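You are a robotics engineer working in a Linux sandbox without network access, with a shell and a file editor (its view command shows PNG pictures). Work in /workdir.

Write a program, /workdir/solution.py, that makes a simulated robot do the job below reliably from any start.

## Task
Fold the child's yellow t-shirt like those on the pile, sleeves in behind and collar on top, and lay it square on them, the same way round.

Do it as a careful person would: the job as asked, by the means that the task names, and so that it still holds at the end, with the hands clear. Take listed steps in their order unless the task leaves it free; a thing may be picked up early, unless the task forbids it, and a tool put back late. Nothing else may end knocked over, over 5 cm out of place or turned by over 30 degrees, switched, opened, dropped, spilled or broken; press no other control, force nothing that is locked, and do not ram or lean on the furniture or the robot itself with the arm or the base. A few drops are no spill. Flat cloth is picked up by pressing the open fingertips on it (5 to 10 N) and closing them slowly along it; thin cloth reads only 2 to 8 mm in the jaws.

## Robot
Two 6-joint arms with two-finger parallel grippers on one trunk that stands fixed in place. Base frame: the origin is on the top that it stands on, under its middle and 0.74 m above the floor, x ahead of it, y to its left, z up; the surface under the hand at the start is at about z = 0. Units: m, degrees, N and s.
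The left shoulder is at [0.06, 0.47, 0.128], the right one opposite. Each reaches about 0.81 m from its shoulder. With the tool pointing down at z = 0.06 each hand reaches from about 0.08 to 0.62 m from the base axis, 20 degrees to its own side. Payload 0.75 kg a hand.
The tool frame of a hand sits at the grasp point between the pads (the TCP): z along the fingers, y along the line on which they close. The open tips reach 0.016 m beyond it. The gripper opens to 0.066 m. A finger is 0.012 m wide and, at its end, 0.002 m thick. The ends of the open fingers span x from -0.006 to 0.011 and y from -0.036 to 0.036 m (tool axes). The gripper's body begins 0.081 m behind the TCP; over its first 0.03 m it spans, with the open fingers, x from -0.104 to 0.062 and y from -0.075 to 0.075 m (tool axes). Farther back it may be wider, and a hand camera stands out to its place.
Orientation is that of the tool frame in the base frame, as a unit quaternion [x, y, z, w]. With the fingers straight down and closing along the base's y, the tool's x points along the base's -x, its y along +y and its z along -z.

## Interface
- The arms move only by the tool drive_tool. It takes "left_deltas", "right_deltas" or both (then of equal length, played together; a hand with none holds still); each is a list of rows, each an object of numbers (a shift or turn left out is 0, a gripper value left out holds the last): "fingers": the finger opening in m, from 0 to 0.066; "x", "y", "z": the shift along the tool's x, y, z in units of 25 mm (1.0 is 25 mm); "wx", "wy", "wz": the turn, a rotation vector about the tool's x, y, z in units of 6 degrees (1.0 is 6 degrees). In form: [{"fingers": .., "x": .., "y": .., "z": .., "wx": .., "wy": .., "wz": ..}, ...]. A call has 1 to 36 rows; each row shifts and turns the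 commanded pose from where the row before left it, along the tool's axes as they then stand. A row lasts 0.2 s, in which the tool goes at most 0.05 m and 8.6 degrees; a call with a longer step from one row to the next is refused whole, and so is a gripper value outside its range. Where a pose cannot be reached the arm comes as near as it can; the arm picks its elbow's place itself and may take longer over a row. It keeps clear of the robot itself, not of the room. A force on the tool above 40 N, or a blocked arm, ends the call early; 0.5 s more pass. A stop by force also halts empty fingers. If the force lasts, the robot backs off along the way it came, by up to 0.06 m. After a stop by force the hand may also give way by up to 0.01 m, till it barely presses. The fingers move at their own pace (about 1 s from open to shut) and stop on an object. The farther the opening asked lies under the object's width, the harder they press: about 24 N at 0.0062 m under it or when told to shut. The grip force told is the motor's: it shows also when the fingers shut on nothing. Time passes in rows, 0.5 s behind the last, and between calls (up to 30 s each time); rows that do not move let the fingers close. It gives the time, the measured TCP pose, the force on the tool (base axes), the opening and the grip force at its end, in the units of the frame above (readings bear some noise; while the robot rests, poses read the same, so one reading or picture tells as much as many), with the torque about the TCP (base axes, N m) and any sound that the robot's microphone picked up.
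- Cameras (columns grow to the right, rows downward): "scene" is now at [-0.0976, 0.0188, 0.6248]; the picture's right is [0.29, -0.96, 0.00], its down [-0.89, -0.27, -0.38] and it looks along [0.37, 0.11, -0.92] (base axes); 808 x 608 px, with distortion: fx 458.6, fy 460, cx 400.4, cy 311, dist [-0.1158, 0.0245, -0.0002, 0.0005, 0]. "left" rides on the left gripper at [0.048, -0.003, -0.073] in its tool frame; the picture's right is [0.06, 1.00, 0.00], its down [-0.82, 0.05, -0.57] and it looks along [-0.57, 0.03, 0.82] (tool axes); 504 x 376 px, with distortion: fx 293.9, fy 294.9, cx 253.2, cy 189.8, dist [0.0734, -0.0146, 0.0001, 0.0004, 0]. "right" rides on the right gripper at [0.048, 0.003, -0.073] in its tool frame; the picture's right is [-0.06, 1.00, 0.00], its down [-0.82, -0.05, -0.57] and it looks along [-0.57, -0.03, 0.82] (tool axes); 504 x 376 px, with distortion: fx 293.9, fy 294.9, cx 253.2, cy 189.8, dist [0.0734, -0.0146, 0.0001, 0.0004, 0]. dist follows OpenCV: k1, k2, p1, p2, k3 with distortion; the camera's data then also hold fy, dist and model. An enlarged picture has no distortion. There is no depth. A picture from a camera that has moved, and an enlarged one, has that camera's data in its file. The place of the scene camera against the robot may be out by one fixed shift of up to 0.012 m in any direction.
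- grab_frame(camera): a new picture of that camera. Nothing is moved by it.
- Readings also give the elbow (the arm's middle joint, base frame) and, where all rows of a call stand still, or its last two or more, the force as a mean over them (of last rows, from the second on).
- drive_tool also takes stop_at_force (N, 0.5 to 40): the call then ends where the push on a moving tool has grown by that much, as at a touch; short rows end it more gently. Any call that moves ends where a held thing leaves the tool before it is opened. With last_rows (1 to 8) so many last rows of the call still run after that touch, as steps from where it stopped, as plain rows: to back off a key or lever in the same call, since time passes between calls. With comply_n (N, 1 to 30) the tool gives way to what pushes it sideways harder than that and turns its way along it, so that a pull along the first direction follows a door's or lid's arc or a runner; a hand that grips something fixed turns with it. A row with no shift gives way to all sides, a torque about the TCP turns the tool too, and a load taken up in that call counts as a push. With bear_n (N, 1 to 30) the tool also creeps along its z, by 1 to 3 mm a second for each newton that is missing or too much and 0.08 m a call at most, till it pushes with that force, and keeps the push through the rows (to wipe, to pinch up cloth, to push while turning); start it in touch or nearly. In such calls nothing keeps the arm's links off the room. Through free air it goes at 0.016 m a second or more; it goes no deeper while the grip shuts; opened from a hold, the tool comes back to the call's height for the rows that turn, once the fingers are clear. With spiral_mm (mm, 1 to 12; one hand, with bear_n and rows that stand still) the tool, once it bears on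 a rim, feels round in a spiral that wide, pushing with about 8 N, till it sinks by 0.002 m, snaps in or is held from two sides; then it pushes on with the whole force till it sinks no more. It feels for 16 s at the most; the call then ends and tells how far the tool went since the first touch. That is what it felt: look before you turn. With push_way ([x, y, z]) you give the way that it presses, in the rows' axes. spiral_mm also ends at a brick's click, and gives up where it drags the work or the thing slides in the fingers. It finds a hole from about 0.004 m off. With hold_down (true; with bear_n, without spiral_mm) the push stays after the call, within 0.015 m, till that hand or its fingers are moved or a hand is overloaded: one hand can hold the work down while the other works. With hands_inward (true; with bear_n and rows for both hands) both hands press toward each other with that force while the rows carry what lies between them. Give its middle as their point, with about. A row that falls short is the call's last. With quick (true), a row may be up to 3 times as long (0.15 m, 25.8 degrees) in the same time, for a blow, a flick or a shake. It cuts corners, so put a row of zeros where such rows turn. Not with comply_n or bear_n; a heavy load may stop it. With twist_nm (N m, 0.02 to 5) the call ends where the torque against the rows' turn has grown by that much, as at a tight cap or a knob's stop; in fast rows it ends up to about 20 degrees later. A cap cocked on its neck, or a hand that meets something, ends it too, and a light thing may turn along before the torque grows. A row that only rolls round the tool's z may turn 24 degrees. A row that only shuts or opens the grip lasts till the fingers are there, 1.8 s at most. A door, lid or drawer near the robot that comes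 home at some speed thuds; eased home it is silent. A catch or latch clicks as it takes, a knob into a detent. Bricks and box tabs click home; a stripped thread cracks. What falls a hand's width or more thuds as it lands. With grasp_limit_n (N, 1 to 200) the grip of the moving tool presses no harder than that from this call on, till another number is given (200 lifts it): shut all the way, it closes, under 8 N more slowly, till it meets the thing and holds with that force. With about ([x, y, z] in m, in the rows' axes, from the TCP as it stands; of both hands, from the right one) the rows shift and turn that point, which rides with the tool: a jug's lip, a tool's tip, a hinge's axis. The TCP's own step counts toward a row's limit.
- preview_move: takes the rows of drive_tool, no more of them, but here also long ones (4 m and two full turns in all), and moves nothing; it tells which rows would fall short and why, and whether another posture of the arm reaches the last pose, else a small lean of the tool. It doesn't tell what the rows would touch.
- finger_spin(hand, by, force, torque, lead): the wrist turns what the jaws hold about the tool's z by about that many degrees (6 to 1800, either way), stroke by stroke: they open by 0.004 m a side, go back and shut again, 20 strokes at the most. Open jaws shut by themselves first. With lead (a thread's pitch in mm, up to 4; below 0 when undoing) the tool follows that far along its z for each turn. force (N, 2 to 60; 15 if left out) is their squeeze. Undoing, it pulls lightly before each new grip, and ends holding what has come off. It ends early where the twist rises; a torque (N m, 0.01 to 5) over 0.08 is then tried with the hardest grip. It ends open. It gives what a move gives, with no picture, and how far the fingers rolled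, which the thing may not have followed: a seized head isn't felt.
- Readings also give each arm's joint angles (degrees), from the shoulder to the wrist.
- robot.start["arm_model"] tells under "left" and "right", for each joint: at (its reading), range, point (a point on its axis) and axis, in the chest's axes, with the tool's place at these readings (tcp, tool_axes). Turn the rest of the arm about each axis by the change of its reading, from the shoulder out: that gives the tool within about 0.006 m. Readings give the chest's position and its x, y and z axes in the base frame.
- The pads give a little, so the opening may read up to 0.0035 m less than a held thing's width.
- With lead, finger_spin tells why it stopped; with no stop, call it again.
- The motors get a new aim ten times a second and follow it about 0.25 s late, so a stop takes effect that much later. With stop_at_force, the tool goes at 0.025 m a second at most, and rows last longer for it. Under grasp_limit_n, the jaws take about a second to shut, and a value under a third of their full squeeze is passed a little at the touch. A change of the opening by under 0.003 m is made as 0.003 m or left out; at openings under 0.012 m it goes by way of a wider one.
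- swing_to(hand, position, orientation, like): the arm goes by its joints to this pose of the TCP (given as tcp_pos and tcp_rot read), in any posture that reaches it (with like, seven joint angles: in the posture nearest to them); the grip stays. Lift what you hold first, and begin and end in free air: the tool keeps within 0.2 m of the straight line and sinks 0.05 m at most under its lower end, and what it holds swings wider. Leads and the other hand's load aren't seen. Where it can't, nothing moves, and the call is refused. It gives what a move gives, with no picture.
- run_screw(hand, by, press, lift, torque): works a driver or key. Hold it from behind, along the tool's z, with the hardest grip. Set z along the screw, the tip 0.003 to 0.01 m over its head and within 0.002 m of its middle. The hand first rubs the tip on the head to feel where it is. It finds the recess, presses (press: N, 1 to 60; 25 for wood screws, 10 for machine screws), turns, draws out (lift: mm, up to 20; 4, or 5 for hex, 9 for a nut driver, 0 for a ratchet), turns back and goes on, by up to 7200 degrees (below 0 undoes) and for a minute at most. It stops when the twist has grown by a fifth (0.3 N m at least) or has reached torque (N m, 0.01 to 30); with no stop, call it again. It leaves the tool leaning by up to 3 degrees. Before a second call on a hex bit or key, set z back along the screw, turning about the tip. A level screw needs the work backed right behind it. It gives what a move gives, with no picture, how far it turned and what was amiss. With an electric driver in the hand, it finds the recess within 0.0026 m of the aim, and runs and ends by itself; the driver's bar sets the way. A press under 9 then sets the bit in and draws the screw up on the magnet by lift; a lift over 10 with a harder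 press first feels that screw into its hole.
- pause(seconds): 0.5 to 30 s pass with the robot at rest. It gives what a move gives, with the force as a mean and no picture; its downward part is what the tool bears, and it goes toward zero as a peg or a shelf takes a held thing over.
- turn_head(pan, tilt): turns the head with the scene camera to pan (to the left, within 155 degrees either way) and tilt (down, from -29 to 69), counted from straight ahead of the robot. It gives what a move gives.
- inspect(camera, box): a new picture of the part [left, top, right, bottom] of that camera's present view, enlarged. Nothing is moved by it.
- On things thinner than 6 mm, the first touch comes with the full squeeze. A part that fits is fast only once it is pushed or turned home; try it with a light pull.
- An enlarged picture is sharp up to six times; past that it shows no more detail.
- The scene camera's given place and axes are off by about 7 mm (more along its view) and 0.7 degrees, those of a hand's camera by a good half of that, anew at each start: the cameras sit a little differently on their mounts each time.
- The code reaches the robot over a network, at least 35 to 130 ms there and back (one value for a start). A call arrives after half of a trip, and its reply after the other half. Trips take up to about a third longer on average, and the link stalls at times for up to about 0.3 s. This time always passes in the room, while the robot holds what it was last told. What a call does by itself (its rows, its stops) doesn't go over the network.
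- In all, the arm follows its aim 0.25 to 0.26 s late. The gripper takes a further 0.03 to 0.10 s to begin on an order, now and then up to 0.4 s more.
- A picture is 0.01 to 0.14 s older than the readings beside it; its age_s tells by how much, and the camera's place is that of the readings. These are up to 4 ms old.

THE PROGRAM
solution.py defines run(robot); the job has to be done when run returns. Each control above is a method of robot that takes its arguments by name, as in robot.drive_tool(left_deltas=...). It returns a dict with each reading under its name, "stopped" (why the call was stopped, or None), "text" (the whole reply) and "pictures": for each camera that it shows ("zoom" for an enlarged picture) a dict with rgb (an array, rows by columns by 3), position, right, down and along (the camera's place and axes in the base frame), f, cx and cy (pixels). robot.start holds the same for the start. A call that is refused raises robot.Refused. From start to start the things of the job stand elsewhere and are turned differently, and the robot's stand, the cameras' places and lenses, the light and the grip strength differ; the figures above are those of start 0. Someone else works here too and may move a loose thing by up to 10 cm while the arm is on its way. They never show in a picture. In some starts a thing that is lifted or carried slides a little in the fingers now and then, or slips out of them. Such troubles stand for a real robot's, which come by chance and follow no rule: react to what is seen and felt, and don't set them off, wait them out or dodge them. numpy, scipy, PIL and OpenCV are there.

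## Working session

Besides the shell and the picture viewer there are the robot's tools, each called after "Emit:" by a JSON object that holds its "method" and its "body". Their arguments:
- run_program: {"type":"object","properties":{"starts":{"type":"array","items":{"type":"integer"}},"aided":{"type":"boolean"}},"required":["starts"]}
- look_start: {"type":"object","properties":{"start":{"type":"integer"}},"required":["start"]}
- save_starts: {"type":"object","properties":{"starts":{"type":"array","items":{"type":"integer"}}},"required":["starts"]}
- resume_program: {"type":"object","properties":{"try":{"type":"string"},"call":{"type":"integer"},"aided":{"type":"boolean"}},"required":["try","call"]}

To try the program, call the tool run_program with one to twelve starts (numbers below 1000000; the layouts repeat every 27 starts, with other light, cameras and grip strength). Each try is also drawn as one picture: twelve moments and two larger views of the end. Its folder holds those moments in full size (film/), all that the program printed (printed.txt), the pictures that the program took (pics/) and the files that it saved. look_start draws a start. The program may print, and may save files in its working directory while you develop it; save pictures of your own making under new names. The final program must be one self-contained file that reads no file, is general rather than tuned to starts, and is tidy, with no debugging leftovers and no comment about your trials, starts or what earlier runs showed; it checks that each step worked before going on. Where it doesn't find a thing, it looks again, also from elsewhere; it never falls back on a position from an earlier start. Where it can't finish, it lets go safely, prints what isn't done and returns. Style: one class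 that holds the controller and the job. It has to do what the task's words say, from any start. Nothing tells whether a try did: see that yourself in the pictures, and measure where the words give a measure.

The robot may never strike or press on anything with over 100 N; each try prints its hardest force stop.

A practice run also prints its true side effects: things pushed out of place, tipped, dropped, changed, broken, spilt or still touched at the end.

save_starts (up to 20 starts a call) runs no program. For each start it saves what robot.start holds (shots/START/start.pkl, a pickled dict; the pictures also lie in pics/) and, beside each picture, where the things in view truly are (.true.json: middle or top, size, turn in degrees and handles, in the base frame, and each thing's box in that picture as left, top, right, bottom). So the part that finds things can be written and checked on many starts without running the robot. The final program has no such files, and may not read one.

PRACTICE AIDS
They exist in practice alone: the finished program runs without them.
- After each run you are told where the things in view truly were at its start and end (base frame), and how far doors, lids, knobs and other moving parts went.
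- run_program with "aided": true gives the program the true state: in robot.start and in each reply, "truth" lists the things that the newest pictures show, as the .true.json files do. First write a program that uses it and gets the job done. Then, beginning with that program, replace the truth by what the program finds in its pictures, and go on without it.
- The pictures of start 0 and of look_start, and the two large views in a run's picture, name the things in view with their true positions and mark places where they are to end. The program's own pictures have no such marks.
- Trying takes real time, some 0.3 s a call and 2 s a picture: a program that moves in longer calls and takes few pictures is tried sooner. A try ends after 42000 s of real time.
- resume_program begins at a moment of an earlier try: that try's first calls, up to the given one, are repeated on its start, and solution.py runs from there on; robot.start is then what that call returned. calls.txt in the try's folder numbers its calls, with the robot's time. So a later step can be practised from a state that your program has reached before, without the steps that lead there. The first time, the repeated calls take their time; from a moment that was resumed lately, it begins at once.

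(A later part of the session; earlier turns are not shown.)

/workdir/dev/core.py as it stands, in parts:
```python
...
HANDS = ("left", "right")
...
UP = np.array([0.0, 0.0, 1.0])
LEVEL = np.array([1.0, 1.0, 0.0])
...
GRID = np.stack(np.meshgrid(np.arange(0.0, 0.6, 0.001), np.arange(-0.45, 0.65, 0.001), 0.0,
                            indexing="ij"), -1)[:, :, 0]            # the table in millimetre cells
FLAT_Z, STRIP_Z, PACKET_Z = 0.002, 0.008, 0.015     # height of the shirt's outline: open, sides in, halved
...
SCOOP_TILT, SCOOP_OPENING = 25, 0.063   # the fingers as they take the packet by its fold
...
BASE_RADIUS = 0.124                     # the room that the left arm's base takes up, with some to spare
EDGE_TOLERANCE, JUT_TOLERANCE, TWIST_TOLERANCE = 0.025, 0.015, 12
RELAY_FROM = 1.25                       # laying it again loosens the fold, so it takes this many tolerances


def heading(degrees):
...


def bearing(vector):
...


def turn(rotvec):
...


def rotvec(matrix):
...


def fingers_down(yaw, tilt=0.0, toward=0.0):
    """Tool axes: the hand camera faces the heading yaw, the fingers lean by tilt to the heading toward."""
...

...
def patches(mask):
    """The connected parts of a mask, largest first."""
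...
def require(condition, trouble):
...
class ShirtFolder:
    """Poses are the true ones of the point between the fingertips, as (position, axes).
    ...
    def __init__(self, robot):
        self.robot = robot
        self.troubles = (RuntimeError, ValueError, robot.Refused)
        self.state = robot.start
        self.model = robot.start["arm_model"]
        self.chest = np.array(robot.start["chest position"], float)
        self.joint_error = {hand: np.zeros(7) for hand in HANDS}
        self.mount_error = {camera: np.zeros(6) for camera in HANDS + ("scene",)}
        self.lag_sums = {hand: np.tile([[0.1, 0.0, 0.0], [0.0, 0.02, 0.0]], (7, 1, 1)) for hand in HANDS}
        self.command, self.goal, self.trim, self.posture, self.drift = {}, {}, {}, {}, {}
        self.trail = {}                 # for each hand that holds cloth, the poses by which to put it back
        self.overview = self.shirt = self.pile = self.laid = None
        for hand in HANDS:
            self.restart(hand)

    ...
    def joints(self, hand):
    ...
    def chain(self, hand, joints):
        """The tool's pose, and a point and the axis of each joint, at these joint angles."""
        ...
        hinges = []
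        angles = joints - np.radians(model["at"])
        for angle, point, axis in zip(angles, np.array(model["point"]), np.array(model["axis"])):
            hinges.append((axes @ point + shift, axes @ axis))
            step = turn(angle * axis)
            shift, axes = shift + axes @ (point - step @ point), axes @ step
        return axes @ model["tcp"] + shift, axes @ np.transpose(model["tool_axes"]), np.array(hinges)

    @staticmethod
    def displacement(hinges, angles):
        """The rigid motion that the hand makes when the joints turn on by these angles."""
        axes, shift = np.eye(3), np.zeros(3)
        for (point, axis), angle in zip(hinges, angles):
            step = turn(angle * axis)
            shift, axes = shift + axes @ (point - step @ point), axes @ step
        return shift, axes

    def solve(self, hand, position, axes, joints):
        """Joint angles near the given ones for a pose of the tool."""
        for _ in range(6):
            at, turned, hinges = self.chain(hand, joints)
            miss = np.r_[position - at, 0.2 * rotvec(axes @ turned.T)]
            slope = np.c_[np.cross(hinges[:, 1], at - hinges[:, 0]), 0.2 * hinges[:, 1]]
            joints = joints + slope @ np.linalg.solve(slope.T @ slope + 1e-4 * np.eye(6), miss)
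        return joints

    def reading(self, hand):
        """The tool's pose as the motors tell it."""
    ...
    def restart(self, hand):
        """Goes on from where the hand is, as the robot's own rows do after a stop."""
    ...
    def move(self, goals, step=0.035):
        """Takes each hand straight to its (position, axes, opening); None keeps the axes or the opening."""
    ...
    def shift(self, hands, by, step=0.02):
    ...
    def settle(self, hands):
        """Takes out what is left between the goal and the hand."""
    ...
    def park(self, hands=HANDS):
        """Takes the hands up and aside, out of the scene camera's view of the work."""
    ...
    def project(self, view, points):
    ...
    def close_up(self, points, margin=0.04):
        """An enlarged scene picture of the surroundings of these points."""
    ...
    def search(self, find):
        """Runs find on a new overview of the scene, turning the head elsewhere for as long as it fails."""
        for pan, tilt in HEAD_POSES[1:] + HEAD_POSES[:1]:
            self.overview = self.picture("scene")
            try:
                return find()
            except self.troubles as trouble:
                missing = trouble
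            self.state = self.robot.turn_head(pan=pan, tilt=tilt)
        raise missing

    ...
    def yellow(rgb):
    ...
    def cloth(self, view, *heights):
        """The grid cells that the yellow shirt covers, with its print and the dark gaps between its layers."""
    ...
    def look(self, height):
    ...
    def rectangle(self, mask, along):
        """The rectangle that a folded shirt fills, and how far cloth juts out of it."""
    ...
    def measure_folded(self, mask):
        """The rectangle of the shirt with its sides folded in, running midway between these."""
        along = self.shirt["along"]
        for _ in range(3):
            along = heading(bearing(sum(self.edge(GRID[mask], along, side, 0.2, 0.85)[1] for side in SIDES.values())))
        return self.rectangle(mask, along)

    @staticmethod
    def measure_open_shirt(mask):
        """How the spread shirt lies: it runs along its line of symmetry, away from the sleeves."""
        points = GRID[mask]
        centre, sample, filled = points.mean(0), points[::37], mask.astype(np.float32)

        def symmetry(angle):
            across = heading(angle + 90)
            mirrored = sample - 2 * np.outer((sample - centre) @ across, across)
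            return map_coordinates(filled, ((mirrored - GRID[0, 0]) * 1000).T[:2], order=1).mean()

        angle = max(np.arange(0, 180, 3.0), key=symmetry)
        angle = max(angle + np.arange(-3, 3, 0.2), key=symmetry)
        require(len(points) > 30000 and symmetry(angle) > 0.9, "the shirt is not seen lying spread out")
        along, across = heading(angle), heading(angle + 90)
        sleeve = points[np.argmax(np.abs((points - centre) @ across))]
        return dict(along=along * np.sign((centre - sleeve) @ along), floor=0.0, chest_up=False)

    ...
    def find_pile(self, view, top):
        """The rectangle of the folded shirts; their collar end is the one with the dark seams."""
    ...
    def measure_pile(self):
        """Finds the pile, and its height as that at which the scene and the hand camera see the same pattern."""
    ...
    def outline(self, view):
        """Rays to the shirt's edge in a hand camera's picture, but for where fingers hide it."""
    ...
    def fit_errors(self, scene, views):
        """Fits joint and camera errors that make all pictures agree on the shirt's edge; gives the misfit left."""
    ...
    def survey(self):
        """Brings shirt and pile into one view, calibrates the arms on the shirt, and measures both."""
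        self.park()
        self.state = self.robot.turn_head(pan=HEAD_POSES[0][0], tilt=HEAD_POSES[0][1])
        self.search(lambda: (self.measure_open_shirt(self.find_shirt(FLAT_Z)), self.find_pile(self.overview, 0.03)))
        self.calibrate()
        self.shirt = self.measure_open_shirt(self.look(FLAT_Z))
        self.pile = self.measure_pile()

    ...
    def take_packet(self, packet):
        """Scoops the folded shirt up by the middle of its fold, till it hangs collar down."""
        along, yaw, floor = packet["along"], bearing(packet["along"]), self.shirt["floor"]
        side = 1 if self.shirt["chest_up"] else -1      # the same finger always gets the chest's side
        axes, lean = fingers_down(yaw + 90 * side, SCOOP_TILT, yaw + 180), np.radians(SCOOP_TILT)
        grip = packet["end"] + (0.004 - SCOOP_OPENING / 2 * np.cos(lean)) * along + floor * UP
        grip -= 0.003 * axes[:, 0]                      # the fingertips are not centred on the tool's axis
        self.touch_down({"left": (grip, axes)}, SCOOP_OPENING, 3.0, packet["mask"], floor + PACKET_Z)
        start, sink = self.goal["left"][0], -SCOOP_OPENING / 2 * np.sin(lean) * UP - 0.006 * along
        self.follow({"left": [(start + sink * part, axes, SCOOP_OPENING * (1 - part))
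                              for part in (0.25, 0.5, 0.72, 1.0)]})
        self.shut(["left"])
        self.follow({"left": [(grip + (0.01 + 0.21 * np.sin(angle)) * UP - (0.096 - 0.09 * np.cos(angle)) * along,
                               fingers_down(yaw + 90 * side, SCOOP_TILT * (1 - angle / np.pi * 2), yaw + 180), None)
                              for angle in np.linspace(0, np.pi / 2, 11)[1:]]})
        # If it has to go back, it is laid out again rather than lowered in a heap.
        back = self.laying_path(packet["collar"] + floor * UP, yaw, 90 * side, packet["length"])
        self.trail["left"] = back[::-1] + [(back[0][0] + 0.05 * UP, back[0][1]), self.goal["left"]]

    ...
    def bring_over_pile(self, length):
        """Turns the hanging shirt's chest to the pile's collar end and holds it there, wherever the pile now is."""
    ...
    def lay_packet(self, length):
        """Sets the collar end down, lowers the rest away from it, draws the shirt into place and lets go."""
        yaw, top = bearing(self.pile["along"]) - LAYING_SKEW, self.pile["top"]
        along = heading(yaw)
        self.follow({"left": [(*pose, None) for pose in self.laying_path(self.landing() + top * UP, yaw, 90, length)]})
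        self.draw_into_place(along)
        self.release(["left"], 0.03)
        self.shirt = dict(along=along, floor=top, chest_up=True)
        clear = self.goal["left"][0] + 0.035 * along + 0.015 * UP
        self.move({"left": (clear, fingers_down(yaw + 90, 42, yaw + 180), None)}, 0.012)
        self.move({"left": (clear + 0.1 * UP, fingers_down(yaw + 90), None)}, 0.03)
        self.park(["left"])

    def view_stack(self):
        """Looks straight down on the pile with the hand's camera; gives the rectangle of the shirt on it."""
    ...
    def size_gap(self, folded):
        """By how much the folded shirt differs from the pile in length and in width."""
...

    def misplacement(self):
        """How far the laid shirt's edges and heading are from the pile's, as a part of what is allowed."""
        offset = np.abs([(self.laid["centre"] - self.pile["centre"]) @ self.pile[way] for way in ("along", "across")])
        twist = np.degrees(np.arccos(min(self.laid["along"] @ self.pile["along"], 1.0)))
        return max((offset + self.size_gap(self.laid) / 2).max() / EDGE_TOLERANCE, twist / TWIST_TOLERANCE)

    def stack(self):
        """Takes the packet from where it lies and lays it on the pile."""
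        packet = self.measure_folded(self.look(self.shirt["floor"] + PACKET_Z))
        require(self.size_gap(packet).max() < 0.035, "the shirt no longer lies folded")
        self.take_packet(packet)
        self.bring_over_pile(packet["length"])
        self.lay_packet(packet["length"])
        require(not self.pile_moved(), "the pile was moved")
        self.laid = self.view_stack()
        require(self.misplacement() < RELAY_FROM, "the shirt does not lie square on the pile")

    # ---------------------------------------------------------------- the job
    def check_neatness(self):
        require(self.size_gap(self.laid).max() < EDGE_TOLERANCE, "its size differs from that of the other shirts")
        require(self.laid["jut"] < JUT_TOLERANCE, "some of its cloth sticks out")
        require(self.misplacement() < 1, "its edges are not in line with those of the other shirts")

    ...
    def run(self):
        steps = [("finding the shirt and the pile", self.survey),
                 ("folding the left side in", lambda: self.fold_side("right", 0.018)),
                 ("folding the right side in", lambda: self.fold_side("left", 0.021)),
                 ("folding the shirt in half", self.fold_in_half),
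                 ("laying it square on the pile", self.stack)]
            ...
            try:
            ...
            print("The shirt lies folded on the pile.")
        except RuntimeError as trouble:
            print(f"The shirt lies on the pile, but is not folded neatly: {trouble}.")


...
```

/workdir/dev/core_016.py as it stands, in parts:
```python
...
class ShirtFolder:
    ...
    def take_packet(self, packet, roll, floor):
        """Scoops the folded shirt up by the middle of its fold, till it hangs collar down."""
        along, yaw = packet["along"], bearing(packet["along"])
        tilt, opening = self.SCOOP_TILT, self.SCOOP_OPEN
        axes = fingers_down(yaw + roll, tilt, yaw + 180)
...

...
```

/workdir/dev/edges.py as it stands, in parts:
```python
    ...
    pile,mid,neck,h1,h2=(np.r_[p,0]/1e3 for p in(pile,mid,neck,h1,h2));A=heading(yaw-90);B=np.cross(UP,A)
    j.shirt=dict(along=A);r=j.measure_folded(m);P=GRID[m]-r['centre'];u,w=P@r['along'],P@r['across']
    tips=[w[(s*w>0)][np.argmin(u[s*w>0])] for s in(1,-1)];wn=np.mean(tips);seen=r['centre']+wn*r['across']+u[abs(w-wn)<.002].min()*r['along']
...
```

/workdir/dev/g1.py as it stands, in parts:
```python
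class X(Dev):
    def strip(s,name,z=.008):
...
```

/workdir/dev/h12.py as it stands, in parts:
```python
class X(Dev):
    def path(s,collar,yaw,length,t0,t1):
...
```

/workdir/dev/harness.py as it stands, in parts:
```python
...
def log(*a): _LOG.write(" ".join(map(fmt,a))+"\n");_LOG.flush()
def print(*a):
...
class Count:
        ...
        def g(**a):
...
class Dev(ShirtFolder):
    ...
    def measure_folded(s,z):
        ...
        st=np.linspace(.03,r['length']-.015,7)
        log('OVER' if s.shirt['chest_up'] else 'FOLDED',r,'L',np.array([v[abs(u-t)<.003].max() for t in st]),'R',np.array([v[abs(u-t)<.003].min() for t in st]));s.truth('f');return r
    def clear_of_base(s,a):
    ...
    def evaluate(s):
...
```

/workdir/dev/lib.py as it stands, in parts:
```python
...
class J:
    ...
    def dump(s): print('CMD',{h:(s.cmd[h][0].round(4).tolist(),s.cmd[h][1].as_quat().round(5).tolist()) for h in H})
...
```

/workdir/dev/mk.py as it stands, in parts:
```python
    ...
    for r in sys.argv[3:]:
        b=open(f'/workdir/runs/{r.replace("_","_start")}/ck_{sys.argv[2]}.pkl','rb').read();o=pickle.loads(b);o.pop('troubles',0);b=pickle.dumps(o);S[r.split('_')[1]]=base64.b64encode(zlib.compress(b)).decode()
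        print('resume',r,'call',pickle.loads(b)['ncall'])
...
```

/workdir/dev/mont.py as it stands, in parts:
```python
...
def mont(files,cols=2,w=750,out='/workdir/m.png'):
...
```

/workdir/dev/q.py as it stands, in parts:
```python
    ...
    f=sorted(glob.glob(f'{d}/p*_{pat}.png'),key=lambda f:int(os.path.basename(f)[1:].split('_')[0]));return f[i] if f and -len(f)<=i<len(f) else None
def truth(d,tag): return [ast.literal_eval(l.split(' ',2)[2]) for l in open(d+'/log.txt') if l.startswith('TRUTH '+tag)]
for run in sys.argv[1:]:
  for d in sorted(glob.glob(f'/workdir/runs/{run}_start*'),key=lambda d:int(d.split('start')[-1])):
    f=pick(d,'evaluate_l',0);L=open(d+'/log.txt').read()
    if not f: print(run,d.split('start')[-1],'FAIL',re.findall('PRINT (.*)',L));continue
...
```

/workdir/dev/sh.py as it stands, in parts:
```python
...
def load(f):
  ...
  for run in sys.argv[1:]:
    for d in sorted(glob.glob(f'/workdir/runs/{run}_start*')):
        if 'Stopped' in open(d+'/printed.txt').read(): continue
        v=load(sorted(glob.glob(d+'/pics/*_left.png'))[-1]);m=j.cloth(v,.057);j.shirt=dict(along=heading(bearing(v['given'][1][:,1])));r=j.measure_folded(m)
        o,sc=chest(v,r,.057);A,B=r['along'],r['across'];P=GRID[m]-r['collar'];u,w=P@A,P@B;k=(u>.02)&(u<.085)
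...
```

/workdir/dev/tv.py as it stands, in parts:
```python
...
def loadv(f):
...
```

View /workdir/m.png

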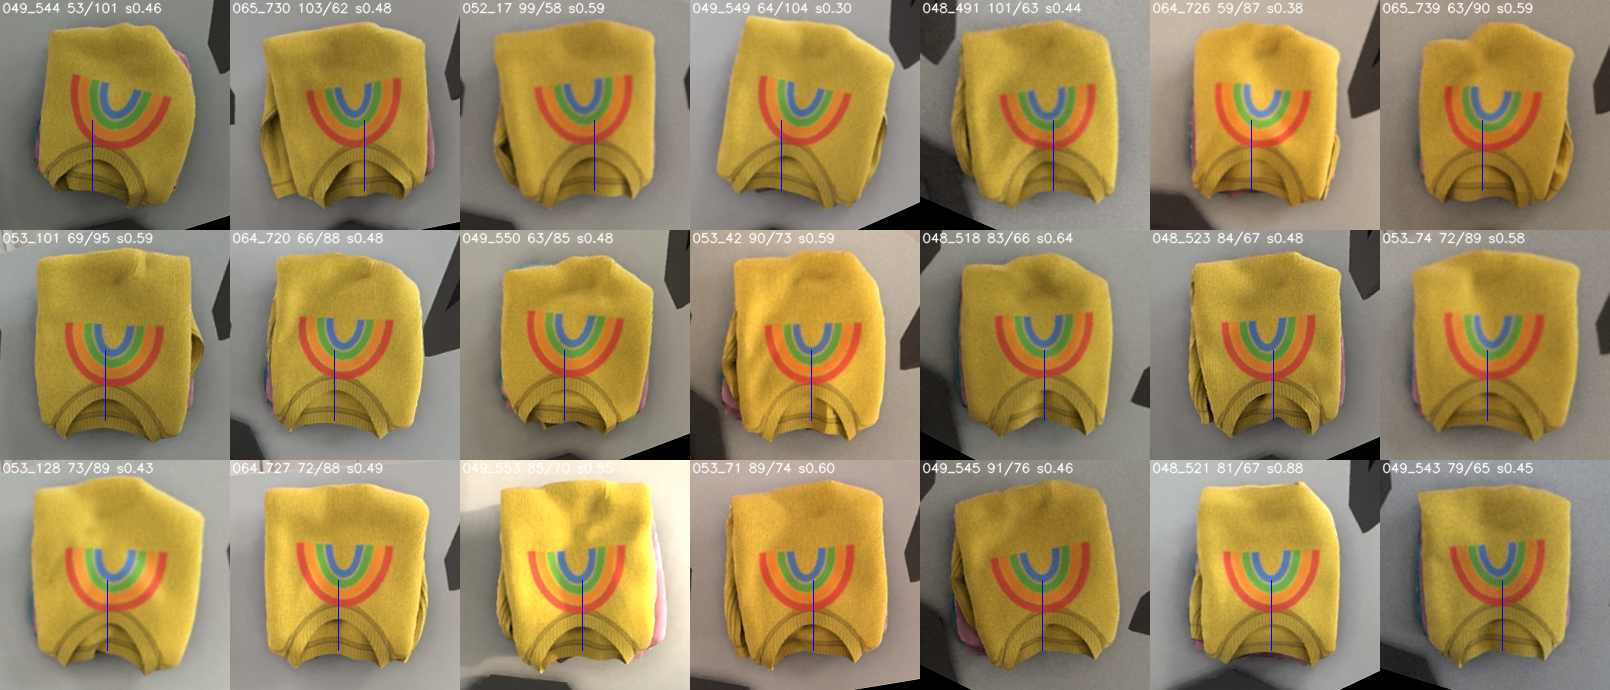

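```bash
cd /workdir/dev && cat > recal.py <<'E'
"""recal.py run_start...: rebuild an end-of-run checkpoint from an unaided run's own pictures"""
import pickle,types
from sh import *
for s in sys.argv[1:]:
    d='/workdir/runs/'+s.replace('_','_start');n=s.split('_')[1];F=sorted(glob.glob(d+'/pics/*.png'))
    if os.path.exists(d+'/ck_half.pkl'):
        k=ShirtFolder.__new__(ShirtFolder);k.__dict__.update(pickle.load(open(d+'/ck_half.pkl','rb')))
    else:
        st=pickle.load(open(f'/workdir/shots/{n}/start.pkl','rb'));k=ShirtFolder(types.SimpleNamespace(start=st,Refused=KeyError))
        def hv(f,h,q):
            v=load(f);v['camera']=h;p0,R0=load(f'{d}/pics/000_{h}.png')['given'];t0,T0,_=k.chain(h,k.joints(h));p,R=v['given'];T=R@R0.T@T0;t=p+R@R0.T@(t0-p0)
            a,A,_=k.chain(h,q)
            for x in np.linspace(0,1,25): q=k.solve(h,a+(t-a)*x,turn(rotvec(T@A.T)*x)@A,q)
            v['hinges']=k.chain(h,q)[2];return v
        V=[hv(f,h,k.joints(h)) for h in HANDS for f in [f for f in F if f.endswith(h+'.png')][1:8]]
        e=k.fit_errors(load(d+'/pics/005_zoom.png'),V);i=F.index([f for f in F if f.endswith('left.png')][8]);sc=load(F[i-1])
        k.search=lambda f:(k.find_pile(sc,.03),sc);k.move=k.park=lambda *a:0;k.picture=lambda c:hv(F[i],'left',k.joints('left'));k.pile=k.measure_pile()
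        del k.search,k.move,k.park,k.picture;k.overview=load(F[i-2]);k.overview['rgb']*=0;print(s,e,k.pile['top'],k.pile['centre'])
    k.shirt=dict(along=k.pile['along'],floor=k.pile['top'],chest_up=True);k.ncall=len(open(d+'/calls.txt').read().strip().split('\n'));k.npic=0
    pickle.dump({a:b for a,b in k.__dict__.items() if a not in('robot','troubles','state')},open(d+'/ck_end.pkl','wb'))
E
python3 recal.py 065_730 065_732 065_739 052_23 064_726 048_491 053_42 053_101
cat > h19.py <<'E'
import os
N=int(os.getcwd().split('start')[-1].split('_')[0])
SIDE={730:1,732:1,739:-1,23:-1,726:-1,491:1,42:1,101:-1}[N]
class X(Dev):
    def nudge(s,side,station,depth,height):
        r=s.laid;A,out=r['along'],side*r['across'];P=GRID[r['mask']]-r['collar'];yaw=bearing(s.pile['along'])
        e=r['collar']+station*A+(P@out)[abs(P@A-station)<.02].max()*out+(s.pile['top']+height)*UP
        ax=fingers_down(yaw+90,45,yaw+180)
        s.move({'left':(e+.014*out+.08*UP,ax,0.0)},.04);s.shift(['left'],-.04*UP);s.shift(['left'],-.04*UP,.012);s.settle(['left'])
        s.close_up(GRID[s.pile['mask']]+s.pile['top']*UP,.05)
        s.shift(['left'],-(.014+.008+depth)*out,.006)
        s.close_up(GRID[s.pile['mask']]+s.pile['top']*UP,.05)
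        s.shift(['left'],.02*out+.005*UP,.01);s.shift(['left'],.09*UP)
def run(robot):
    s=X(robot);s.state=robot.start;log('T1')
    for h in HANDS: s.restart(h)
    s.command['left']=s.reading('left');s.state=s.robot.swing_to(hand='left',position=(s.reading('left')[0]+.02*UP).tolist(),orientation=s.state['left_tcp_rot']);s.restart('left');s.park(['left'])
    s.laid=s.view_stack();s.nudge(SIDE,.045,.02,.006);s.laid=s.view_stack();s.evaluate()
E
python3 mk.py h19.py end 065_730 065_732 065_739
cat > ba.py <<'E'
import sys,glob,ast
from tv import *
def truth(d,tag): return [ast.literal_eval(l.split(' ',2)[2]) for l in open(d+'/log.txt') if l.startswith('TRUTH '+tag)]
ims=[]
for run in sys.argv[2:]:
    d=glob.glob(f'/workdir/runs/{run.replace("_","_start")}*')[0];T=[t for t in truth(d,'end') if 'pink' in t['name']][0];A=heading(T['yaw']-90);B=np.cross(UP,A);c=np.array(T['centre'])*LEVEL
    F=sorted(glob.glob(d+'/p*_[lz].png'));F=F[[i for i,f in enumerate(F) if 'evaluate_l' in f][0]:]
    for f in F:
        if f.endswith('_l.png'):
            j,v=loadv(f);g=(125-np.arange(250))*.001;uv=j.project(v,c+g[:,None,None]*A+g[None,:,None]*B+.057*UP).astype(np.float32)
            a=cv2.remap(np.ascontiguousarray(v['rgb'][:,:,::-1]),uv[...,0],uv[...,1],cv2.INTER_CUBIC);cv2.rectangle(a,(125-81,125-89),(125+81,125+89),(255,0,0))
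        else:
            b=cv2.imread(f);h,w=b.shape[:2];a=cv2.resize(b[int(h*.1):int(h*.9),int(w*.2):int(w*.8)],(250,250),interpolation=cv2.INTER_AREA)
        cv2.putText(a,d.split('/')[-1],(4,14),0,.45,(255,255,255),1,cv2.LINE_AA);ims.append(a)
mont(ims,int(sys.argv[1]),250)
E
```

```text
065_730 0.000491501849723097 0.03499999999999998 [0.25436575 0.35670955 0.        ]
065_732 0.0007172285740618851 0.03499999999999998 [0.28043309 0.39662334 0.        ]
065_739 0.0006456011718155299 0.03699999999999998 [0.28033337 0.39299999 0.        ]
052_23 0.0006755169362010619 0.03699999999999998 [0.27354228 0.4195916  0.        ]
064_726 0.0005408759269231107 0.03399999999999998 [0.25538668 0.34919522 0.        ]
resume 065_730 call 147
resume 065_732 call 142
resume 065_739 call 146
```

Emit:
{"method": "resume_program", "body": {"try": "065_start730", "call": 147, "aided": true}}

```text
start 730: the program ran to its end; ended at 213 s after 18 calls; force stops 0; side effects: none; picture: runs/067_start730/film.png
truly, at the start (base frame, m): yellow t-shirt middle [0.241, 0.02, 0.002], its own corners (two of the hem, then the upper outer ends) [[0.423, 0.155, 0.002], [0.424, -0.114, 0.005], [0.154, -0.189, 0.003], [0.153, 0.229, 0.003]], the middle of its top edge [0.081, 0.02, 0.002], 100% lying open; folded pink t-shirt middle [0.255, 0.354, 0.03], turned 64.0 degrees; folded teal t-shirt middle [0.262, 0.363, 0.01], turned 62.0 degrees
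truly, at the end (base frame, m): yellow t-shirt middle [0.264, 0.342, 0.054], its own corners (two of the hem, then the upper outer ends) [[0.157, 0.344, 0.043], [0.22, 0.452, 0.032], [0.246, 0.302, 0.064], [0.272, 0.382, 0.05]], the middle of its top edge [0.179, 0.379, 0.062], 29% lying open; folded pink t-shirt middle [0.251, 0.342, 0.03], turned 67.0 degrees; folded teal t-shirt middle [0.261, 0.361, 0.01], turned 62.0 degrees
```

Emit:
{"method": "resume_program", "body": {"try": "065_start732", "call": 142, "aided": true}}

```text
start 732: the program crashed; ended at 199 s after 7 calls; force stops 1, the hardest at 40 N; side effects: none; picture: runs/068_start732/film.png
truly, at the start (base frame, m): yellow t-shirt middle [0.241, 0.02, 0.002], its own corners (two of the hem, then the upper outer ends) [[0.424, 0.155, 0.002], [0.423, -0.114, 0.005], [0.154, -0.189, 0.003], [0.154, 0.229, 0.003]], the middle of its top edge [0.081, 0.02, 0.002], 100% lying open; folded pink t-shirt middle [0.28, 0.391, 0.03], turned 115.0 degrees; folded teal t-shirt middle [0.279, 0.394, 0.01], turned 112.0 degrees
truly, at the end (base frame, m): yellow t-shirt middle [0.29, 0.394, 0.056], its own corners (two of the hem, then the upper outer ends) [[0.225, 0.34, 0.043], [0.194, 0.447, 0.049], [0.296, 0.35, 0.062], [0.255, 0.419, 0.051]], the middle of its top edge [0.216, 0.369, 0.042], 28% lying open; folded pink t-shirt middle [0.28, 0.391, 0.03], turned 115.0 degrees; folded teal t-shirt middle [0.279, 0.394, 0.01], turned 112.0 degrees
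Traceback (most recent call last):
  File "solution.py", line 971, in run
    s.laid=s.view_stack();s.nudge(SIDE,.045,.02,.006);s.laid=s.view_stack();s.evaluate()
                          ~~~~~~~^^^^^^^^^^^^^^^^^^^^
  File "solution.py", line 962, in nudge
    s.move({'left':(e+.014*out+.08*UP,ax,0.0)},.04);s.shift(['left'],-.04*UP);s.shift(['left'],-.04*UP,.012);s.settle(['left'])
    ~~~~~~^^^^^^^^^^^^^^^^^^^^^^^^^^^^^^^^^^^^^^^^^
  File "solution.py", line 240, in move
    self.follow({hand: [(self.goal[hand][0] + shift * part, turn(swing * part) @ self.goal[hand][1], goals[hand][2])
    ~~~~~~~~~~~^^^^^^^^^^^^^^^^^^^^^^^^^^^^^^^^^^^^^^^^^^^^^^^^^^^^^^^^^^^^^^^^^^^^^^^^^^^^^^^^^^^^^^^^^^^^^^^^^^^^^
  File "solution.py", line 211, in follow
    if not all(self.drive({hand: [row[hand] for row in rows[first:first + 36]] for hand in paths})
           ~~~^^^^^^^^^^^^^^^^^^^^^^^^^^^^^^^^^^^^^^^^^^^^^^^^^^^^^^^^^^^^^^^^^^^^^^^^^^^^^^^^^^^^
  File "solution.py", line 211, in <genexpr>
    if not all(self.drive({hand: [row[hand] for row in rows[first:first + 36]] for hand in paths})
               ~~~~~~~~~~^^^^^^^^^^^^^^^^^^^^^^^^^^^^^^^^^^^^^^^^^^^^^^^^^^^^^^^^^^^^^^^^^^^^^^^^^
  File "solution.py", line 921, in drive
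    try: return super().drive(rows)
                ~~~~~~~~~~~~~^^^^^^
  File "solution.py", line 229, in drive
    require(not self.state["stopped"], f"the arm was stopped ({self.state['stopped']})")
    ~~~~~~~^^^^^^^^^^^^^^^^^^^^^^^^^^^^^^^^^^^^^^^^^^^^^^^^^^^^^^^^^^^^^^^^^^^^^^^^^^^^^
  File "solution.py", line 82, in require
    raise RuntimeError(trouble)
RuntimeError: the arm was stopped (stopped in row 4 (left hand): the force on the tool passed its limit at 40 N (the readings are from after the stop); the commanded pose is now the measured one)
```

Emit:
{"method": "resume_program", "body": {"try": "065_start739", "call": 146, "aided": true}}

```text
start 739: the program ran to its end; ended at 213 s after 18 calls; force stops 0; side effects: none; picture: runs/069_start739/film.png
truly, at the start (base frame, m): yellow t-shirt middle [0.241, 0.02, 0.002], its own corners (two of the hem, then the upper outer ends) [[0.423, 0.155, 0.002], [0.424, -0.114, 0.005], [0.154, -0.189, 0.003], [0.153, 0.229, 0.003]], the middle of its top edge [0.081, 0.02, 0.002], 100% lying open; folded pink t-shirt middle [0.279, 0.386, 0.03], turned 71.0 degrees; folded teal t-shirt middle [0.285, 0.399, 0.01], turned 68.0 degrees
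truly, at the end (base frame, m): yellow t-shirt middle [0.292, 0.391, 0.058], its own corners (two of the hem, then the upper outer ends) [[0.192, 0.374, 0.042], [0.213, 0.446, 0.046], [0.285, 0.362, 0.061], [0.292, 0.436, 0.056]], the middle of its top edge [0.209, 0.432, 0.058], 24% lying open; folded pink t-shirt middle [0.279, 0.386, 0.03], turned 71.0 degrees; folded teal t-shirt middle [0.285, 0.399, 0.01], turned 68.0 degrees
```

```bash
cd /workdir && cp dev/core.py solution.py; grep nudge runs/067_start730/log.txt runs/068_start732/log.txt runs/069_start739/log.txt -h | grep '#' | cut -c1-90; python3 dev/ba.py 5 067 069
```

```text
#153 nudge l t200 r954 [268 470 122] e [-3 -2  1] F [1.7, -1.0, 3.3] op 0.0 
#154 nudge l t201 r955 [271 471  81] e [ 0 -1  0] F [1.4, -0.8, 2.7] op 0.0 
#155 nudge l t202 r956 [272 470  42] e [ 1 -1  1] F [1.1, -0.5, 2.8] op 0.0 
#157 nudge l t204 r974 [250 435  41] e [ 2 -1  0] F [7.8, -1.0, -0.4] op 0.0 
#159 nudge l t206 r989 [260 450  49] e [ 2 -3  3] F [-1.3, -0.5, -5.5] op 0.0 
#160 nudge l t207 r992 [260 452 137] e [ 1 -1  1] F [-0.9, -1.3, -5.4] op 0.0 
#148 nudge l t197 r725 [217 445 141] e [ 1 -3  0] F [2.8, 0.4, 2.0] op 0.0 
#149 nudge l t199 r726 [201 452 124] e [0 0 0] F [-2.3, 0.1, -0.2] op 0.0 stopped in row 4
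#152 nudge l t199 r746 [205 312 123] e [0 0 0] F [0.1, 0.0, 2.9] op 0.0 
#153 nudge l t200 r747 [206 311  85] e [1 0 2] F [1.0, -2.2, 3.7] op 0.0 
#154 nudge l t202 r751 [207 312  44] e [2 0 1] F [0.6, -1.9, 3.2] op 0.0 
#156 nudge l t204 r774 [218 351  42] e [ 0  0 -1] F [6.4, -5.5, -0.7] op 0.0 
#158 nudge l t205 r789 [211 332  51] e [-1  0  3] F [-0.4, 1.7, -4.8] op 0.0 
#159 nudge l t207 r791 [212 332 137] e [ 0  0 -1] F [-0.6, 1.0, -4.6] op 0.0 
```

View /workdir/m.png

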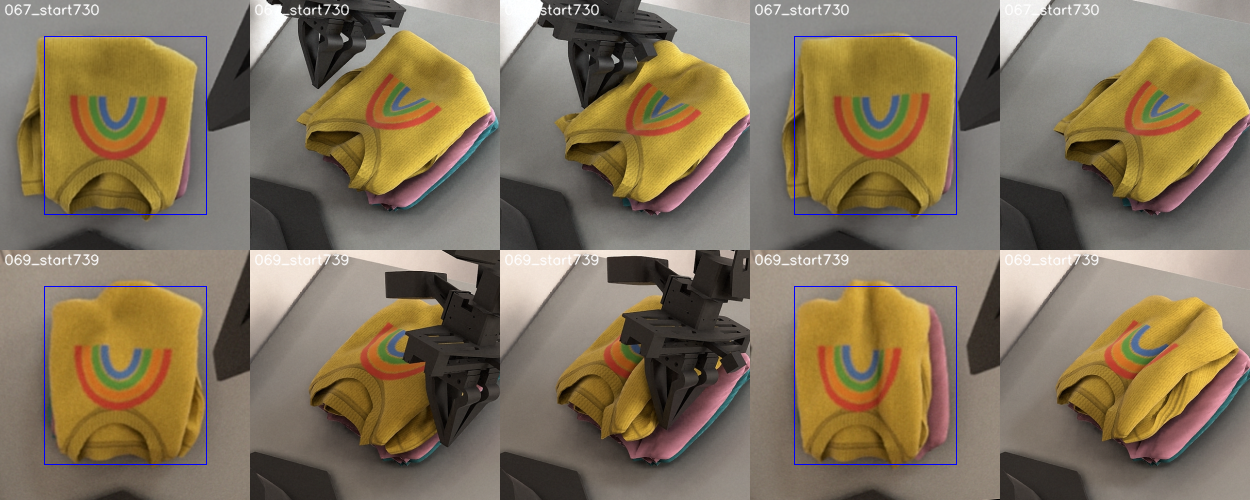

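```bash
cd /workdir && cat > dev/seq.py <<'E'
from sh import *
ims=[]
for s in sys.argv[1:]:
    d='/workdir/runs/'+s.replace('_','_start');F=sorted(glob.glob(d+'/pics/*.png'));S=[i for i,f in enumerate(F) if 'scene' in f]
    for i,crop in((S[-8]+1,0),(S[-5]+1,0),(S[-3],1),(S[-2],1),(S[-2]+1,0)):
        im=cv2.imread(F[i]);m=patches(j.yellow(im[:,:,::-1].copy()))[0];p=np.argwhere(m);c=(p.min(0)+p.max(0))//2;h=int(np.ptp(p,axis=0).max()*.6)
        im=cv2.resize(cv2.getRectSubPix(im,(2*h,2*h),(int(c[1]),int(c[0]))),(240,240),interpolation=cv2.INTER_AREA);cv2.putText(im,s,(4,14),0,.45,(255,255,255),1,cv2.LINE_AA);ims.append(im)
mont(ims,5,240)
E
cd dev && python3 seq.py 065_730 065_732 065_739 065_736
cat > sh2.py <<'E'
from sh import *
R=[]
for run in sys.argv[1:]:
    for d in sorted(glob.glob(f'/workdir/runs/{run}_start*')):
        if 'Stopped' in open(d+'/printed.txt').read(): continue
        v=load(sorted(glob.glob(d+'/pics/*_left.png'))[-1]);m=j.cloth(v,.053);j.shirt=dict(along=heading(bearing(v['given'][1][:,1])));r=j.measure_folded(m)
        P=GRID[m]-r['centre'];u,w=P@r['along'],P@r['across'];t=[w[s*w>0][np.argmin(u[s*w>0])] for s in(1,-1)]
        R.append((round(np.mean(t)*1e3),round((t[0]-t[1])*1e3),d.split('/')[-1].replace('start','')))
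R.sort(key=lambda r:-abs(r[0]));print(len(R),R[:16],np.std([r[0] for r in R]),np.mean([r[0] for r in R]))
E
python3 sh2.py 048 049 052 053 064 065
```

```text
71 [(-21, 84, '048_491'), (-20, 39, '049_541'), (-17, 74, '065_730'), (-17, 61, '065_732'), (-16, 85, '049_545'), (-16, 83, '052_17'), (14, 86, '064_726'), (14, 77, '065_739'), (13, 80, '053_131'), (11, 83, '053_128'), (11, 90, '064_720'), (-10, 84, '049_553'), (10, 95, '053_74'), (-9, 43, '048_490'), (-9, 20, '049_549'), (9, 69, '065_740')] 7.744327486144696 -0.352112676056338
```

View /workdir/m.png

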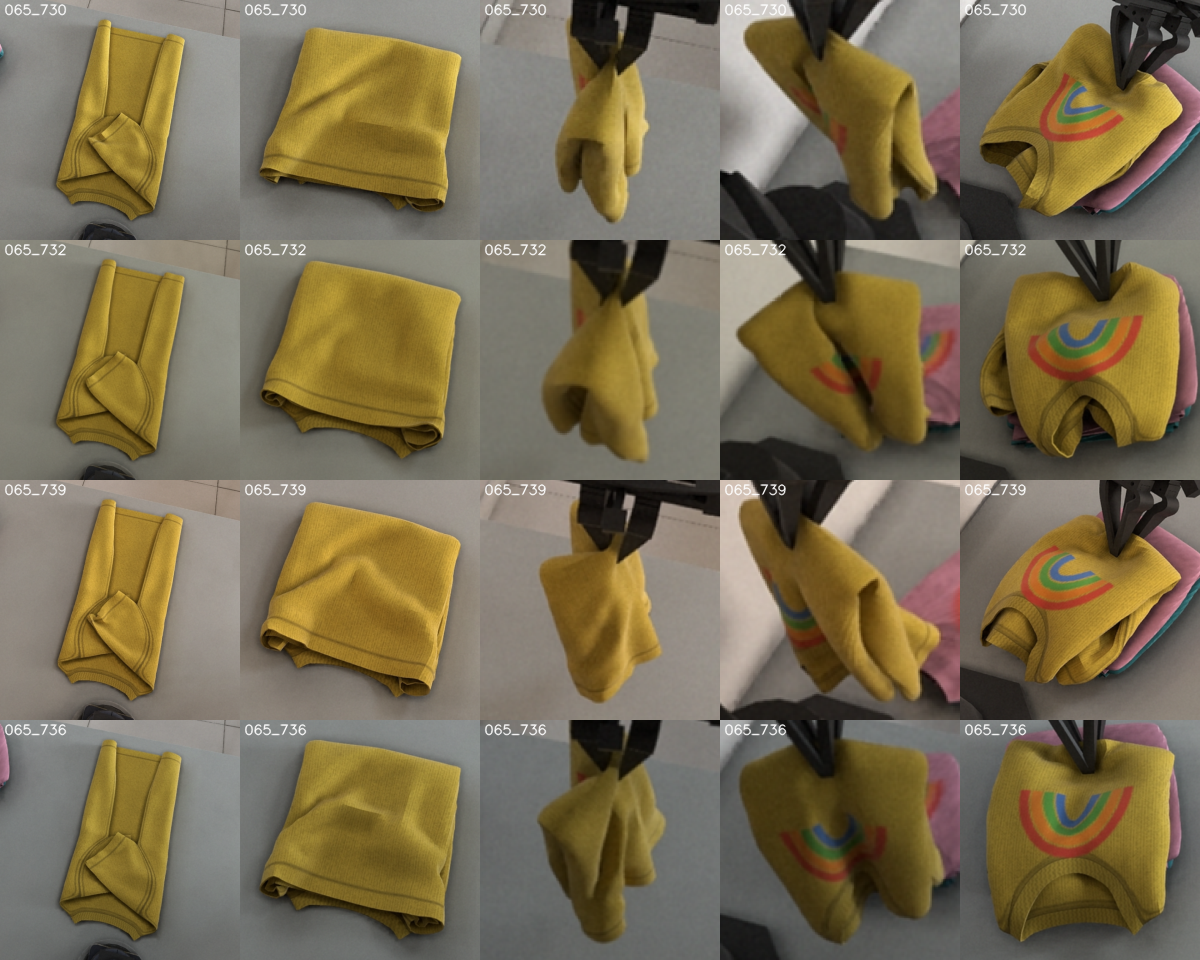

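```bash
cd /workdir/dev && python3 - <<'E'
p='core.py';s=open(p).read()
def rep(a,b):
    global s
    assert s.count(a)==1,a
    s=s.replace(a,b)
rep('''    def misplacement(self):
''','''    @staticmethod
    def collar_offset(folded):
        """How far the collar, whose two ends stand out beyond the shoulders, lies from the middle of the outline."""
        points = GRID[folded["mask"]] - folded["centre"]
        u, v = points @ folded["along"], points @ folded["across"]
        first = v[np.argmin(u)]
        opposite = (first - v) * np.copysign(1, first) > 0.05
        return abs(first + v[opposite][np.argmin(u[opposite])]) / 2

    def misplacement(self):
''')
rep('''        require(self.misplacement() < 1, "its''','''        require(self.collar_offset(self.laid) < COLLAR_TOLERANCE, "its halves are out of line, the collar off centre")
        require(self.misplacement() < 1, "its''')
rep('EDGE_TOLERANCE, JUT_TOLERANCE, TWIST_TOLERANCE = 0.025, 0.015, 12','EDGE_TOLERANCE, JUT_TOLERANCE, COLLAR_TOLERANCE, TWIST_TOLERANCE = 0.025, 0.015, 0.015, 12')
rep('''        except RuntimeError as trouble:
            print(f"The shirt lies on''','''        except self.troubles as trouble:
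            print(f"The shirt lies on''')
open(p,'w').write(s)
E
sed -i 's/R.append((round(np.mean(t)\*1e3),round((t\[0\]-t\[1\])\*1e3),/R.append((round(j.collar_offset(r)*1e3),/' sh2.py && python3 sh2.py 048 049 052 053 064 065; python3 recal.py 049_545
cat > h20.py <<'E'
def run(robot):
    s=Dev(robot);s.state=robot.start;log('relay')
    for h in HANDS: s.restart(h)
    s.state=s.robot.swing_to(hand='left',position=(s.reading('left')[0]+.02*UP).tolist(),orientation=s.state['left_tcp_rot']);s.restart('left');s.park(['left'])
    s.laid=s.view_stack();a=s.collar_offset(s.laid)
    try: s.stack()
    except RuntimeError as e: print(e)
    print(round(a*1e3),round(s.collar_offset(s.laid)*1e3),round(s.misplacement(),2),round(s.laid['length']*1e3),round(s.laid['width']*1e3));s.evaluate()
E
python3 mk.py h20.py end 065_730 065_732 048_491 049_545
```

```text
71 [(25, '049_549'), (21, '048_491'), (18, '049_544'), (17, '065_730'), (17, '065_732'), (16, '049_545'), (16, '052_17'), (14, '064_726'), (14, '065_739'), (13, '049_541'), (13, '053_131'), (11, '053_128'), (11, '064_720'), (10, '049_553'), (10, '053_74'), (9, '065_740')] 5.440194402398295 6.154929577464789
resume 065_730 call 147
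resume 065_732 call 142
resume 048_491 call 147
resume 049_545 call 146
```

Emit:
{"method": "resume_program", "body": {"try": "065_start730", "call": 147, "aided": true}}

```text
start 730: the program ran to its end; ended at 238 s after 38 calls; force stops 0; side effects: none; picture: runs/070_start730/film.png
truly, at the start (base frame, m): yellow t-shirt middle [0.241, 0.02, 0.002], its own corners (two of the hem, then the upper outer ends) [[0.423, 0.155, 0.002], [0.424, -0.114, 0.005], [0.154, -0.189, 0.003], [0.153, 0.229, 0.003]], the middle of its top edge [0.081, 0.02, 0.002], 100% lying open; folded pink t-shirt middle [0.255, 0.354, 0.03], turned 64.0 degrees; folded teal t-shirt middle [0.262, 0.363, 0.01], turned 62.0 degrees
truly, at the end (base frame, m): yellow t-shirt middle [0.251, 0.345, 0.06], its own corners (two of the hem, then the upper outer ends) [[0.147, 0.385, 0.043], [0.216, 0.421, 0.042], [0.228, 0.307, 0.056], [0.269, 0.382, 0.057]], the middle of its top edge [0.178, 0.395, 0.065], 24% lying open; folded pink t-shirt middle [0.234, 0.359, 0.03], turned 65.0 degrees; folded teal t-shirt middle [0.244, 0.368, 0.01], turned 62.0 degrees
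18 14 1.04 206 132
```

Emit:
{"method": "resume_program", "body": {"try": "065_start732", "call": 142, "aided": true}}

```text
start 732: the program ran to its end; ended at 242 s after 41 calls; force stops 0; side effects: none; picture: runs/071_start732/film.png
truly, at the start (base frame, m): yellow t-shirt middle [0.241, 0.02, 0.002], its own corners (two of the hem, then the upper outer ends) [[0.424, 0.155, 0.002], [0.423, -0.114, 0.005], [0.154, -0.189, 0.003], [0.154, 0.229, 0.003]], the middle of its top edge [0.081, 0.02, 0.002], 100% lying open; folded pink t-shirt middle [0.28, 0.391, 0.03], turned 115.0 degrees; folded teal t-shirt middle [0.279, 0.394, 0.01], turned 112.0 degrees
truly, at the end (base frame, m): yellow t-shirt middle [0.298, 0.38, 0.056], its own corners (two of the hem, then the upper outer ends) [[0.21, 0.337, 0.042], [0.242, 0.39, 0.042], [0.294, 0.328, 0.055], [0.272, 0.416, 0.065]], the middle of its top edge [0.213, 0.364, 0.044], 24% lying open; folded pink t-shirt middle [0.256, 0.373, 0.03], turned 110.0 degrees; folded teal t-shirt middle [0.268, 0.389, 0.01], turned 112.0 degrees
the shirt does not lie square on the pile
18 10 1.32 193 136
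```

Emit:
{"method": "resume_program", "body": {"try": "048_start491", "call": 147, "aided": true}}

```text
start 491: the program ran to its end; ended at 239 s after 21 calls; force stops 0; side effects: tee pile was pushed out of place; child tee is still touched; picture: runs/072_start491/film.png
truly, at the start (base frame, m): yellow t-shirt middle [0.241, 0.02, 0.002], its own corners (two of the hem, then the upper outer ends) [[0.424, 0.155, 0.002], [0.423, -0.114, 0.005], [0.154, -0.189, 0.003], [0.154, 0.229, 0.003]], the middle of its top edge [0.081, 0.02, 0.002], 100% lying open; folded pink t-shirt middle [0.247, 0.363, 0.03], turned 126.0 degrees; folded teal t-shirt middle [0.246, 0.374, 0.01], turned 123.0 degrees
truly, at the end (base frame, m): yellow t-shirt middle [0.238, 0.363, 0.191], its own corners (two of the hem, then the upper outer ends) [[0.252, 0.359, 0.082], [0.247, 0.418, 0.098], [0.244, 0.329, 0.165], [0.215, 0.397, 0.19]], the middle of its top edge [0.202, 0.332, 0.112], 12% lying open; folded pink t-shirt middle [0.182, 0.314, 0.03], turned 126.0 degrees; folded teal t-shirt middle [0.23, 0.362, 0.01], turned 122.0 degrees
the arm was stopped (stopped in row 11 (left hand): the arm was blocked (upper arm on something outside); the commanded pose is now the measured one)
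18 18 0.69 190 161
```

Emit:
{"method": "resume_program", "body": {"try": "049_start545", "call": 146, "aided": true}}

```text
start 545: the program ran to its end; ended at 259 s after 44 calls; force stops 0; side effects: none; picture: runs/073_start545/film.png
truly, at the start (base frame, m): yellow t-shirt middle [0.241, 0.02, 0.002], its own corners (two of the hem, then the upper outer ends) [[0.424, 0.155, 0.002], [0.423, -0.114, 0.005], [0.154, -0.189, 0.003], [0.154, 0.229, 0.003]], the middle of its top edge [0.081, 0.02, 0.002], 100% lying open; folded pink t-shirt middle [0.247, 0.363, 0.03], turned 126.0 degrees; folded teal t-shirt middle [0.246, 0.374, 0.01], turned 123.0 degrees
truly, at the end (base frame, m): yellow t-shirt middle [0.233, 0.341, 0.058], its own corners (two of the hem, then the upper outer ends) [[0.154, 0.286, 0.042], [0.187, 0.322, 0.042], [0.242, 0.295, 0.052], [0.194, 0.371, 0.054]], the middle of its top edge [0.155, 0.296, 0.044], 24% lying open; folded pink t-shirt middle [0.218, 0.344, 0.03], turned 127.0 degrees; folded teal t-shirt middle [0.229, 0.363, 0.01], turned 123.0 degrees
0 8 0.93 191 136
```

```bash
cd /workdir && cp dev/core.py solution.py; ls runs | tail -4
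```

```text
070_start730
071_start732
072_start491
073_start545
```

```bash
cd /workdir/dev && python3 - <<'E'
p='core.py';s=open(p).read()
def rep(a,b,n=1):
    global s
    assert s.count(a)==n,(a,s.count(a))
    s=s.replace(a,b)
rep('RELAY_FROM = 1.25                       # laying it again loosens the fold, so it takes this many tolerances\n','')
rep('        self.overview = self.shirt = self.pile = self.laid = None\n','        self.overview = self.along = self.pile = self.laid = None\n        self.stacked = False\n')
rep('''    def measure_open_shirt(mask):
        """How the spread shirt lies: it runs along its line of symmetry, away from the sleeves."""''','''    def direction_of(mask):
        """The way that the spread shirt runs: along its line of symmetry, away from the sleeves."""''')
rep('return dict(along=along * np.sign((centre - sleeve) @ along), floor=0.0, chest_up=False)','return along * np.sign((centre - sleeve) @ along)')
rep('self.shirt = self.measure_open_shirt(','self.along = self.direction_of(')
rep('self.measure_open_shirt(','self.direction_of(')
rep('''        along, yaw, floor = packet["along"], bearing(packet["along"]), self.shirt["floor"]
        side = 1 if self.shirt["chest_up"] else -1      # the same finger always gets the chest's side
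''','''        along, yaw = packet["along"], bearing(packet["along"])
''')
rep('fingers_down(yaw + 90 * side, SCOOP_TILT','fingers_down(yaw - 90, SCOOP_TILT',2)
rep(' * along + floor * UP',' * along')
rep('packet["mask"], floor + PACKET_Z)','packet["mask"], PACKET_Z)')
rep('packet["collar"] + floor * UP, yaw, 90 * side,','packet["collar"], yaw, -90,')
rep('self.shirt = dict(along=along, floor=top, chest_up=True)','self.along, self.stacked = along, True')
rep('''        """Takes the packet from where it lies and lays it on the pile."""
        packet = self.measure_folded(self.look(self.shirt["floor"] + PACKET_Z))
        require(self.size_gap(packet).max() < 0.035, "the shirt no longer lies folded")
        self.take_packet(packet)
        self.bring_over_pile(packet["length"])
        self.lay_packet(packet["length"])
''','''        """Lays the packet on the pile. Once let go it stays there, since scooping it up would shove the pile."""
        if not self.stacked:
            packet = self.measure_folded(self.look(PACKET_Z))
            require(self.size_gap(packet).max() < 0.035, "the shirt no longer lies folded")
            self.take_packet(packet)
            self.bring_over_pile(packet["length"])
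            self.lay_packet(packet["length"])
''')
rep('        require(self.misplacement() < RELAY_FROM, "the shirt does not lie square on the pile")\n','')
s=s.replace('self.shirt["along"]','self.along')
assert 'self.shirt' not in s and 'floor' not in s
open(p,'w').write(s)
E
sed -i "s/s.shirt\['chest_up'\]/s.stacked/" harness.py; sed -i 's/j.shirt=dict(along=A)/j.along=A/' edges.py
cd .. && cp dev/core.py solution.py && cp solution.py dev/core_074.py && python3 -m py_compile solution.py && awk 'length>120' solution.py; wc -l solution.py; md5sum solution.py; diff dev/core_065.py solution.py | grep '^>' | cut -c1-125
```

```text
894 solution.py
a2ebc231a611ca6e4d138ad3499759b9  solution.py
> EDGE_TOLERANCE, JUT_TOLERANCE, COLLAR_TOLERANCE, TWIST_TOLERANCE = 0.025, 0.015, 0.015, 12
>         self.overview = self.along = self.pile = self.laid = None
>         self.stacked = False
>         along = self.along
>     def direction_of(mask):
>         """The way that the spread shirt runs: along its line of symmetry, away from the sleeves."""
>         return along * np.sign((centre - sleeve) @ along)
>         self.search(lambda: (self.direction_of(self.find_shirt(FLAT_Z)), self.find_pile(self.overview, 0.03)))
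>         self.along = self.direction_of(self.look(FLAT_Z))
>         along = max((self.edge(GRID[mask], self.along, side, 0.55, 0.92)[1] for side in SIDES.values()),
>                     key=self.along.dot)
>         along, yaw = packet["along"], bearing(packet["along"])
>         axes, lean = fingers_down(yaw - 90, SCOOP_TILT, yaw + 180), np.radians(SCOOP_TILT)
>         grip = packet["end"] + (0.004 - SCOOP_OPENING / 2 * np.cos(lean)) * along
>         self.touch_down({"left": (grip, axes)}, SCOOP_OPENING, 3.0, packet["mask"], PACKET_Z)
>                                fingers_down(yaw - 90, SCOOP_TILT * (1 - angle / np.pi * 2), yaw + 180), None)
>         back = self.laying_path(packet["collar"], yaw, -90, packet["length"])
>         self.along, self.stacked = along, True
>     @staticmethod
>     def collar_offset(folded):
>         """How far the collar, whose two ends stand out beyond the shoulders, lies from the middle of the outline."""
>         points = GRID[folded["mask"]] - folded["centre"]
>         u, v = points @ folded["along"], points @ folded["across"]
>         first = v[np.argmin(u)]
>         opposite = (first - v) * np.copysign(1, first) > 0.05
>         return abs(first + v[opposite][np.argmin(u[opposite])]) / 2
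> 
>         """Lays the packet on the pile. Once let go it stays there, since scooping it up would shove the pile."""
>         if not self.stacked:
>             packet = self.measure_folded(self.look(PACKET_Z))
>             require(self.size_gap(packet).max() < 0.035, "the shirt no longer lies folded")
>             self.take_packet(packet)
>             self.bring_over_pile(packet["length"])
>             self.lay_packet(packet["length"])
>         require(self.collar_offset(self.laid) < COLLAR_TOLERANCE, "its halves are out of line, the collar off centre")
>         except self.troubles as trouble:
```

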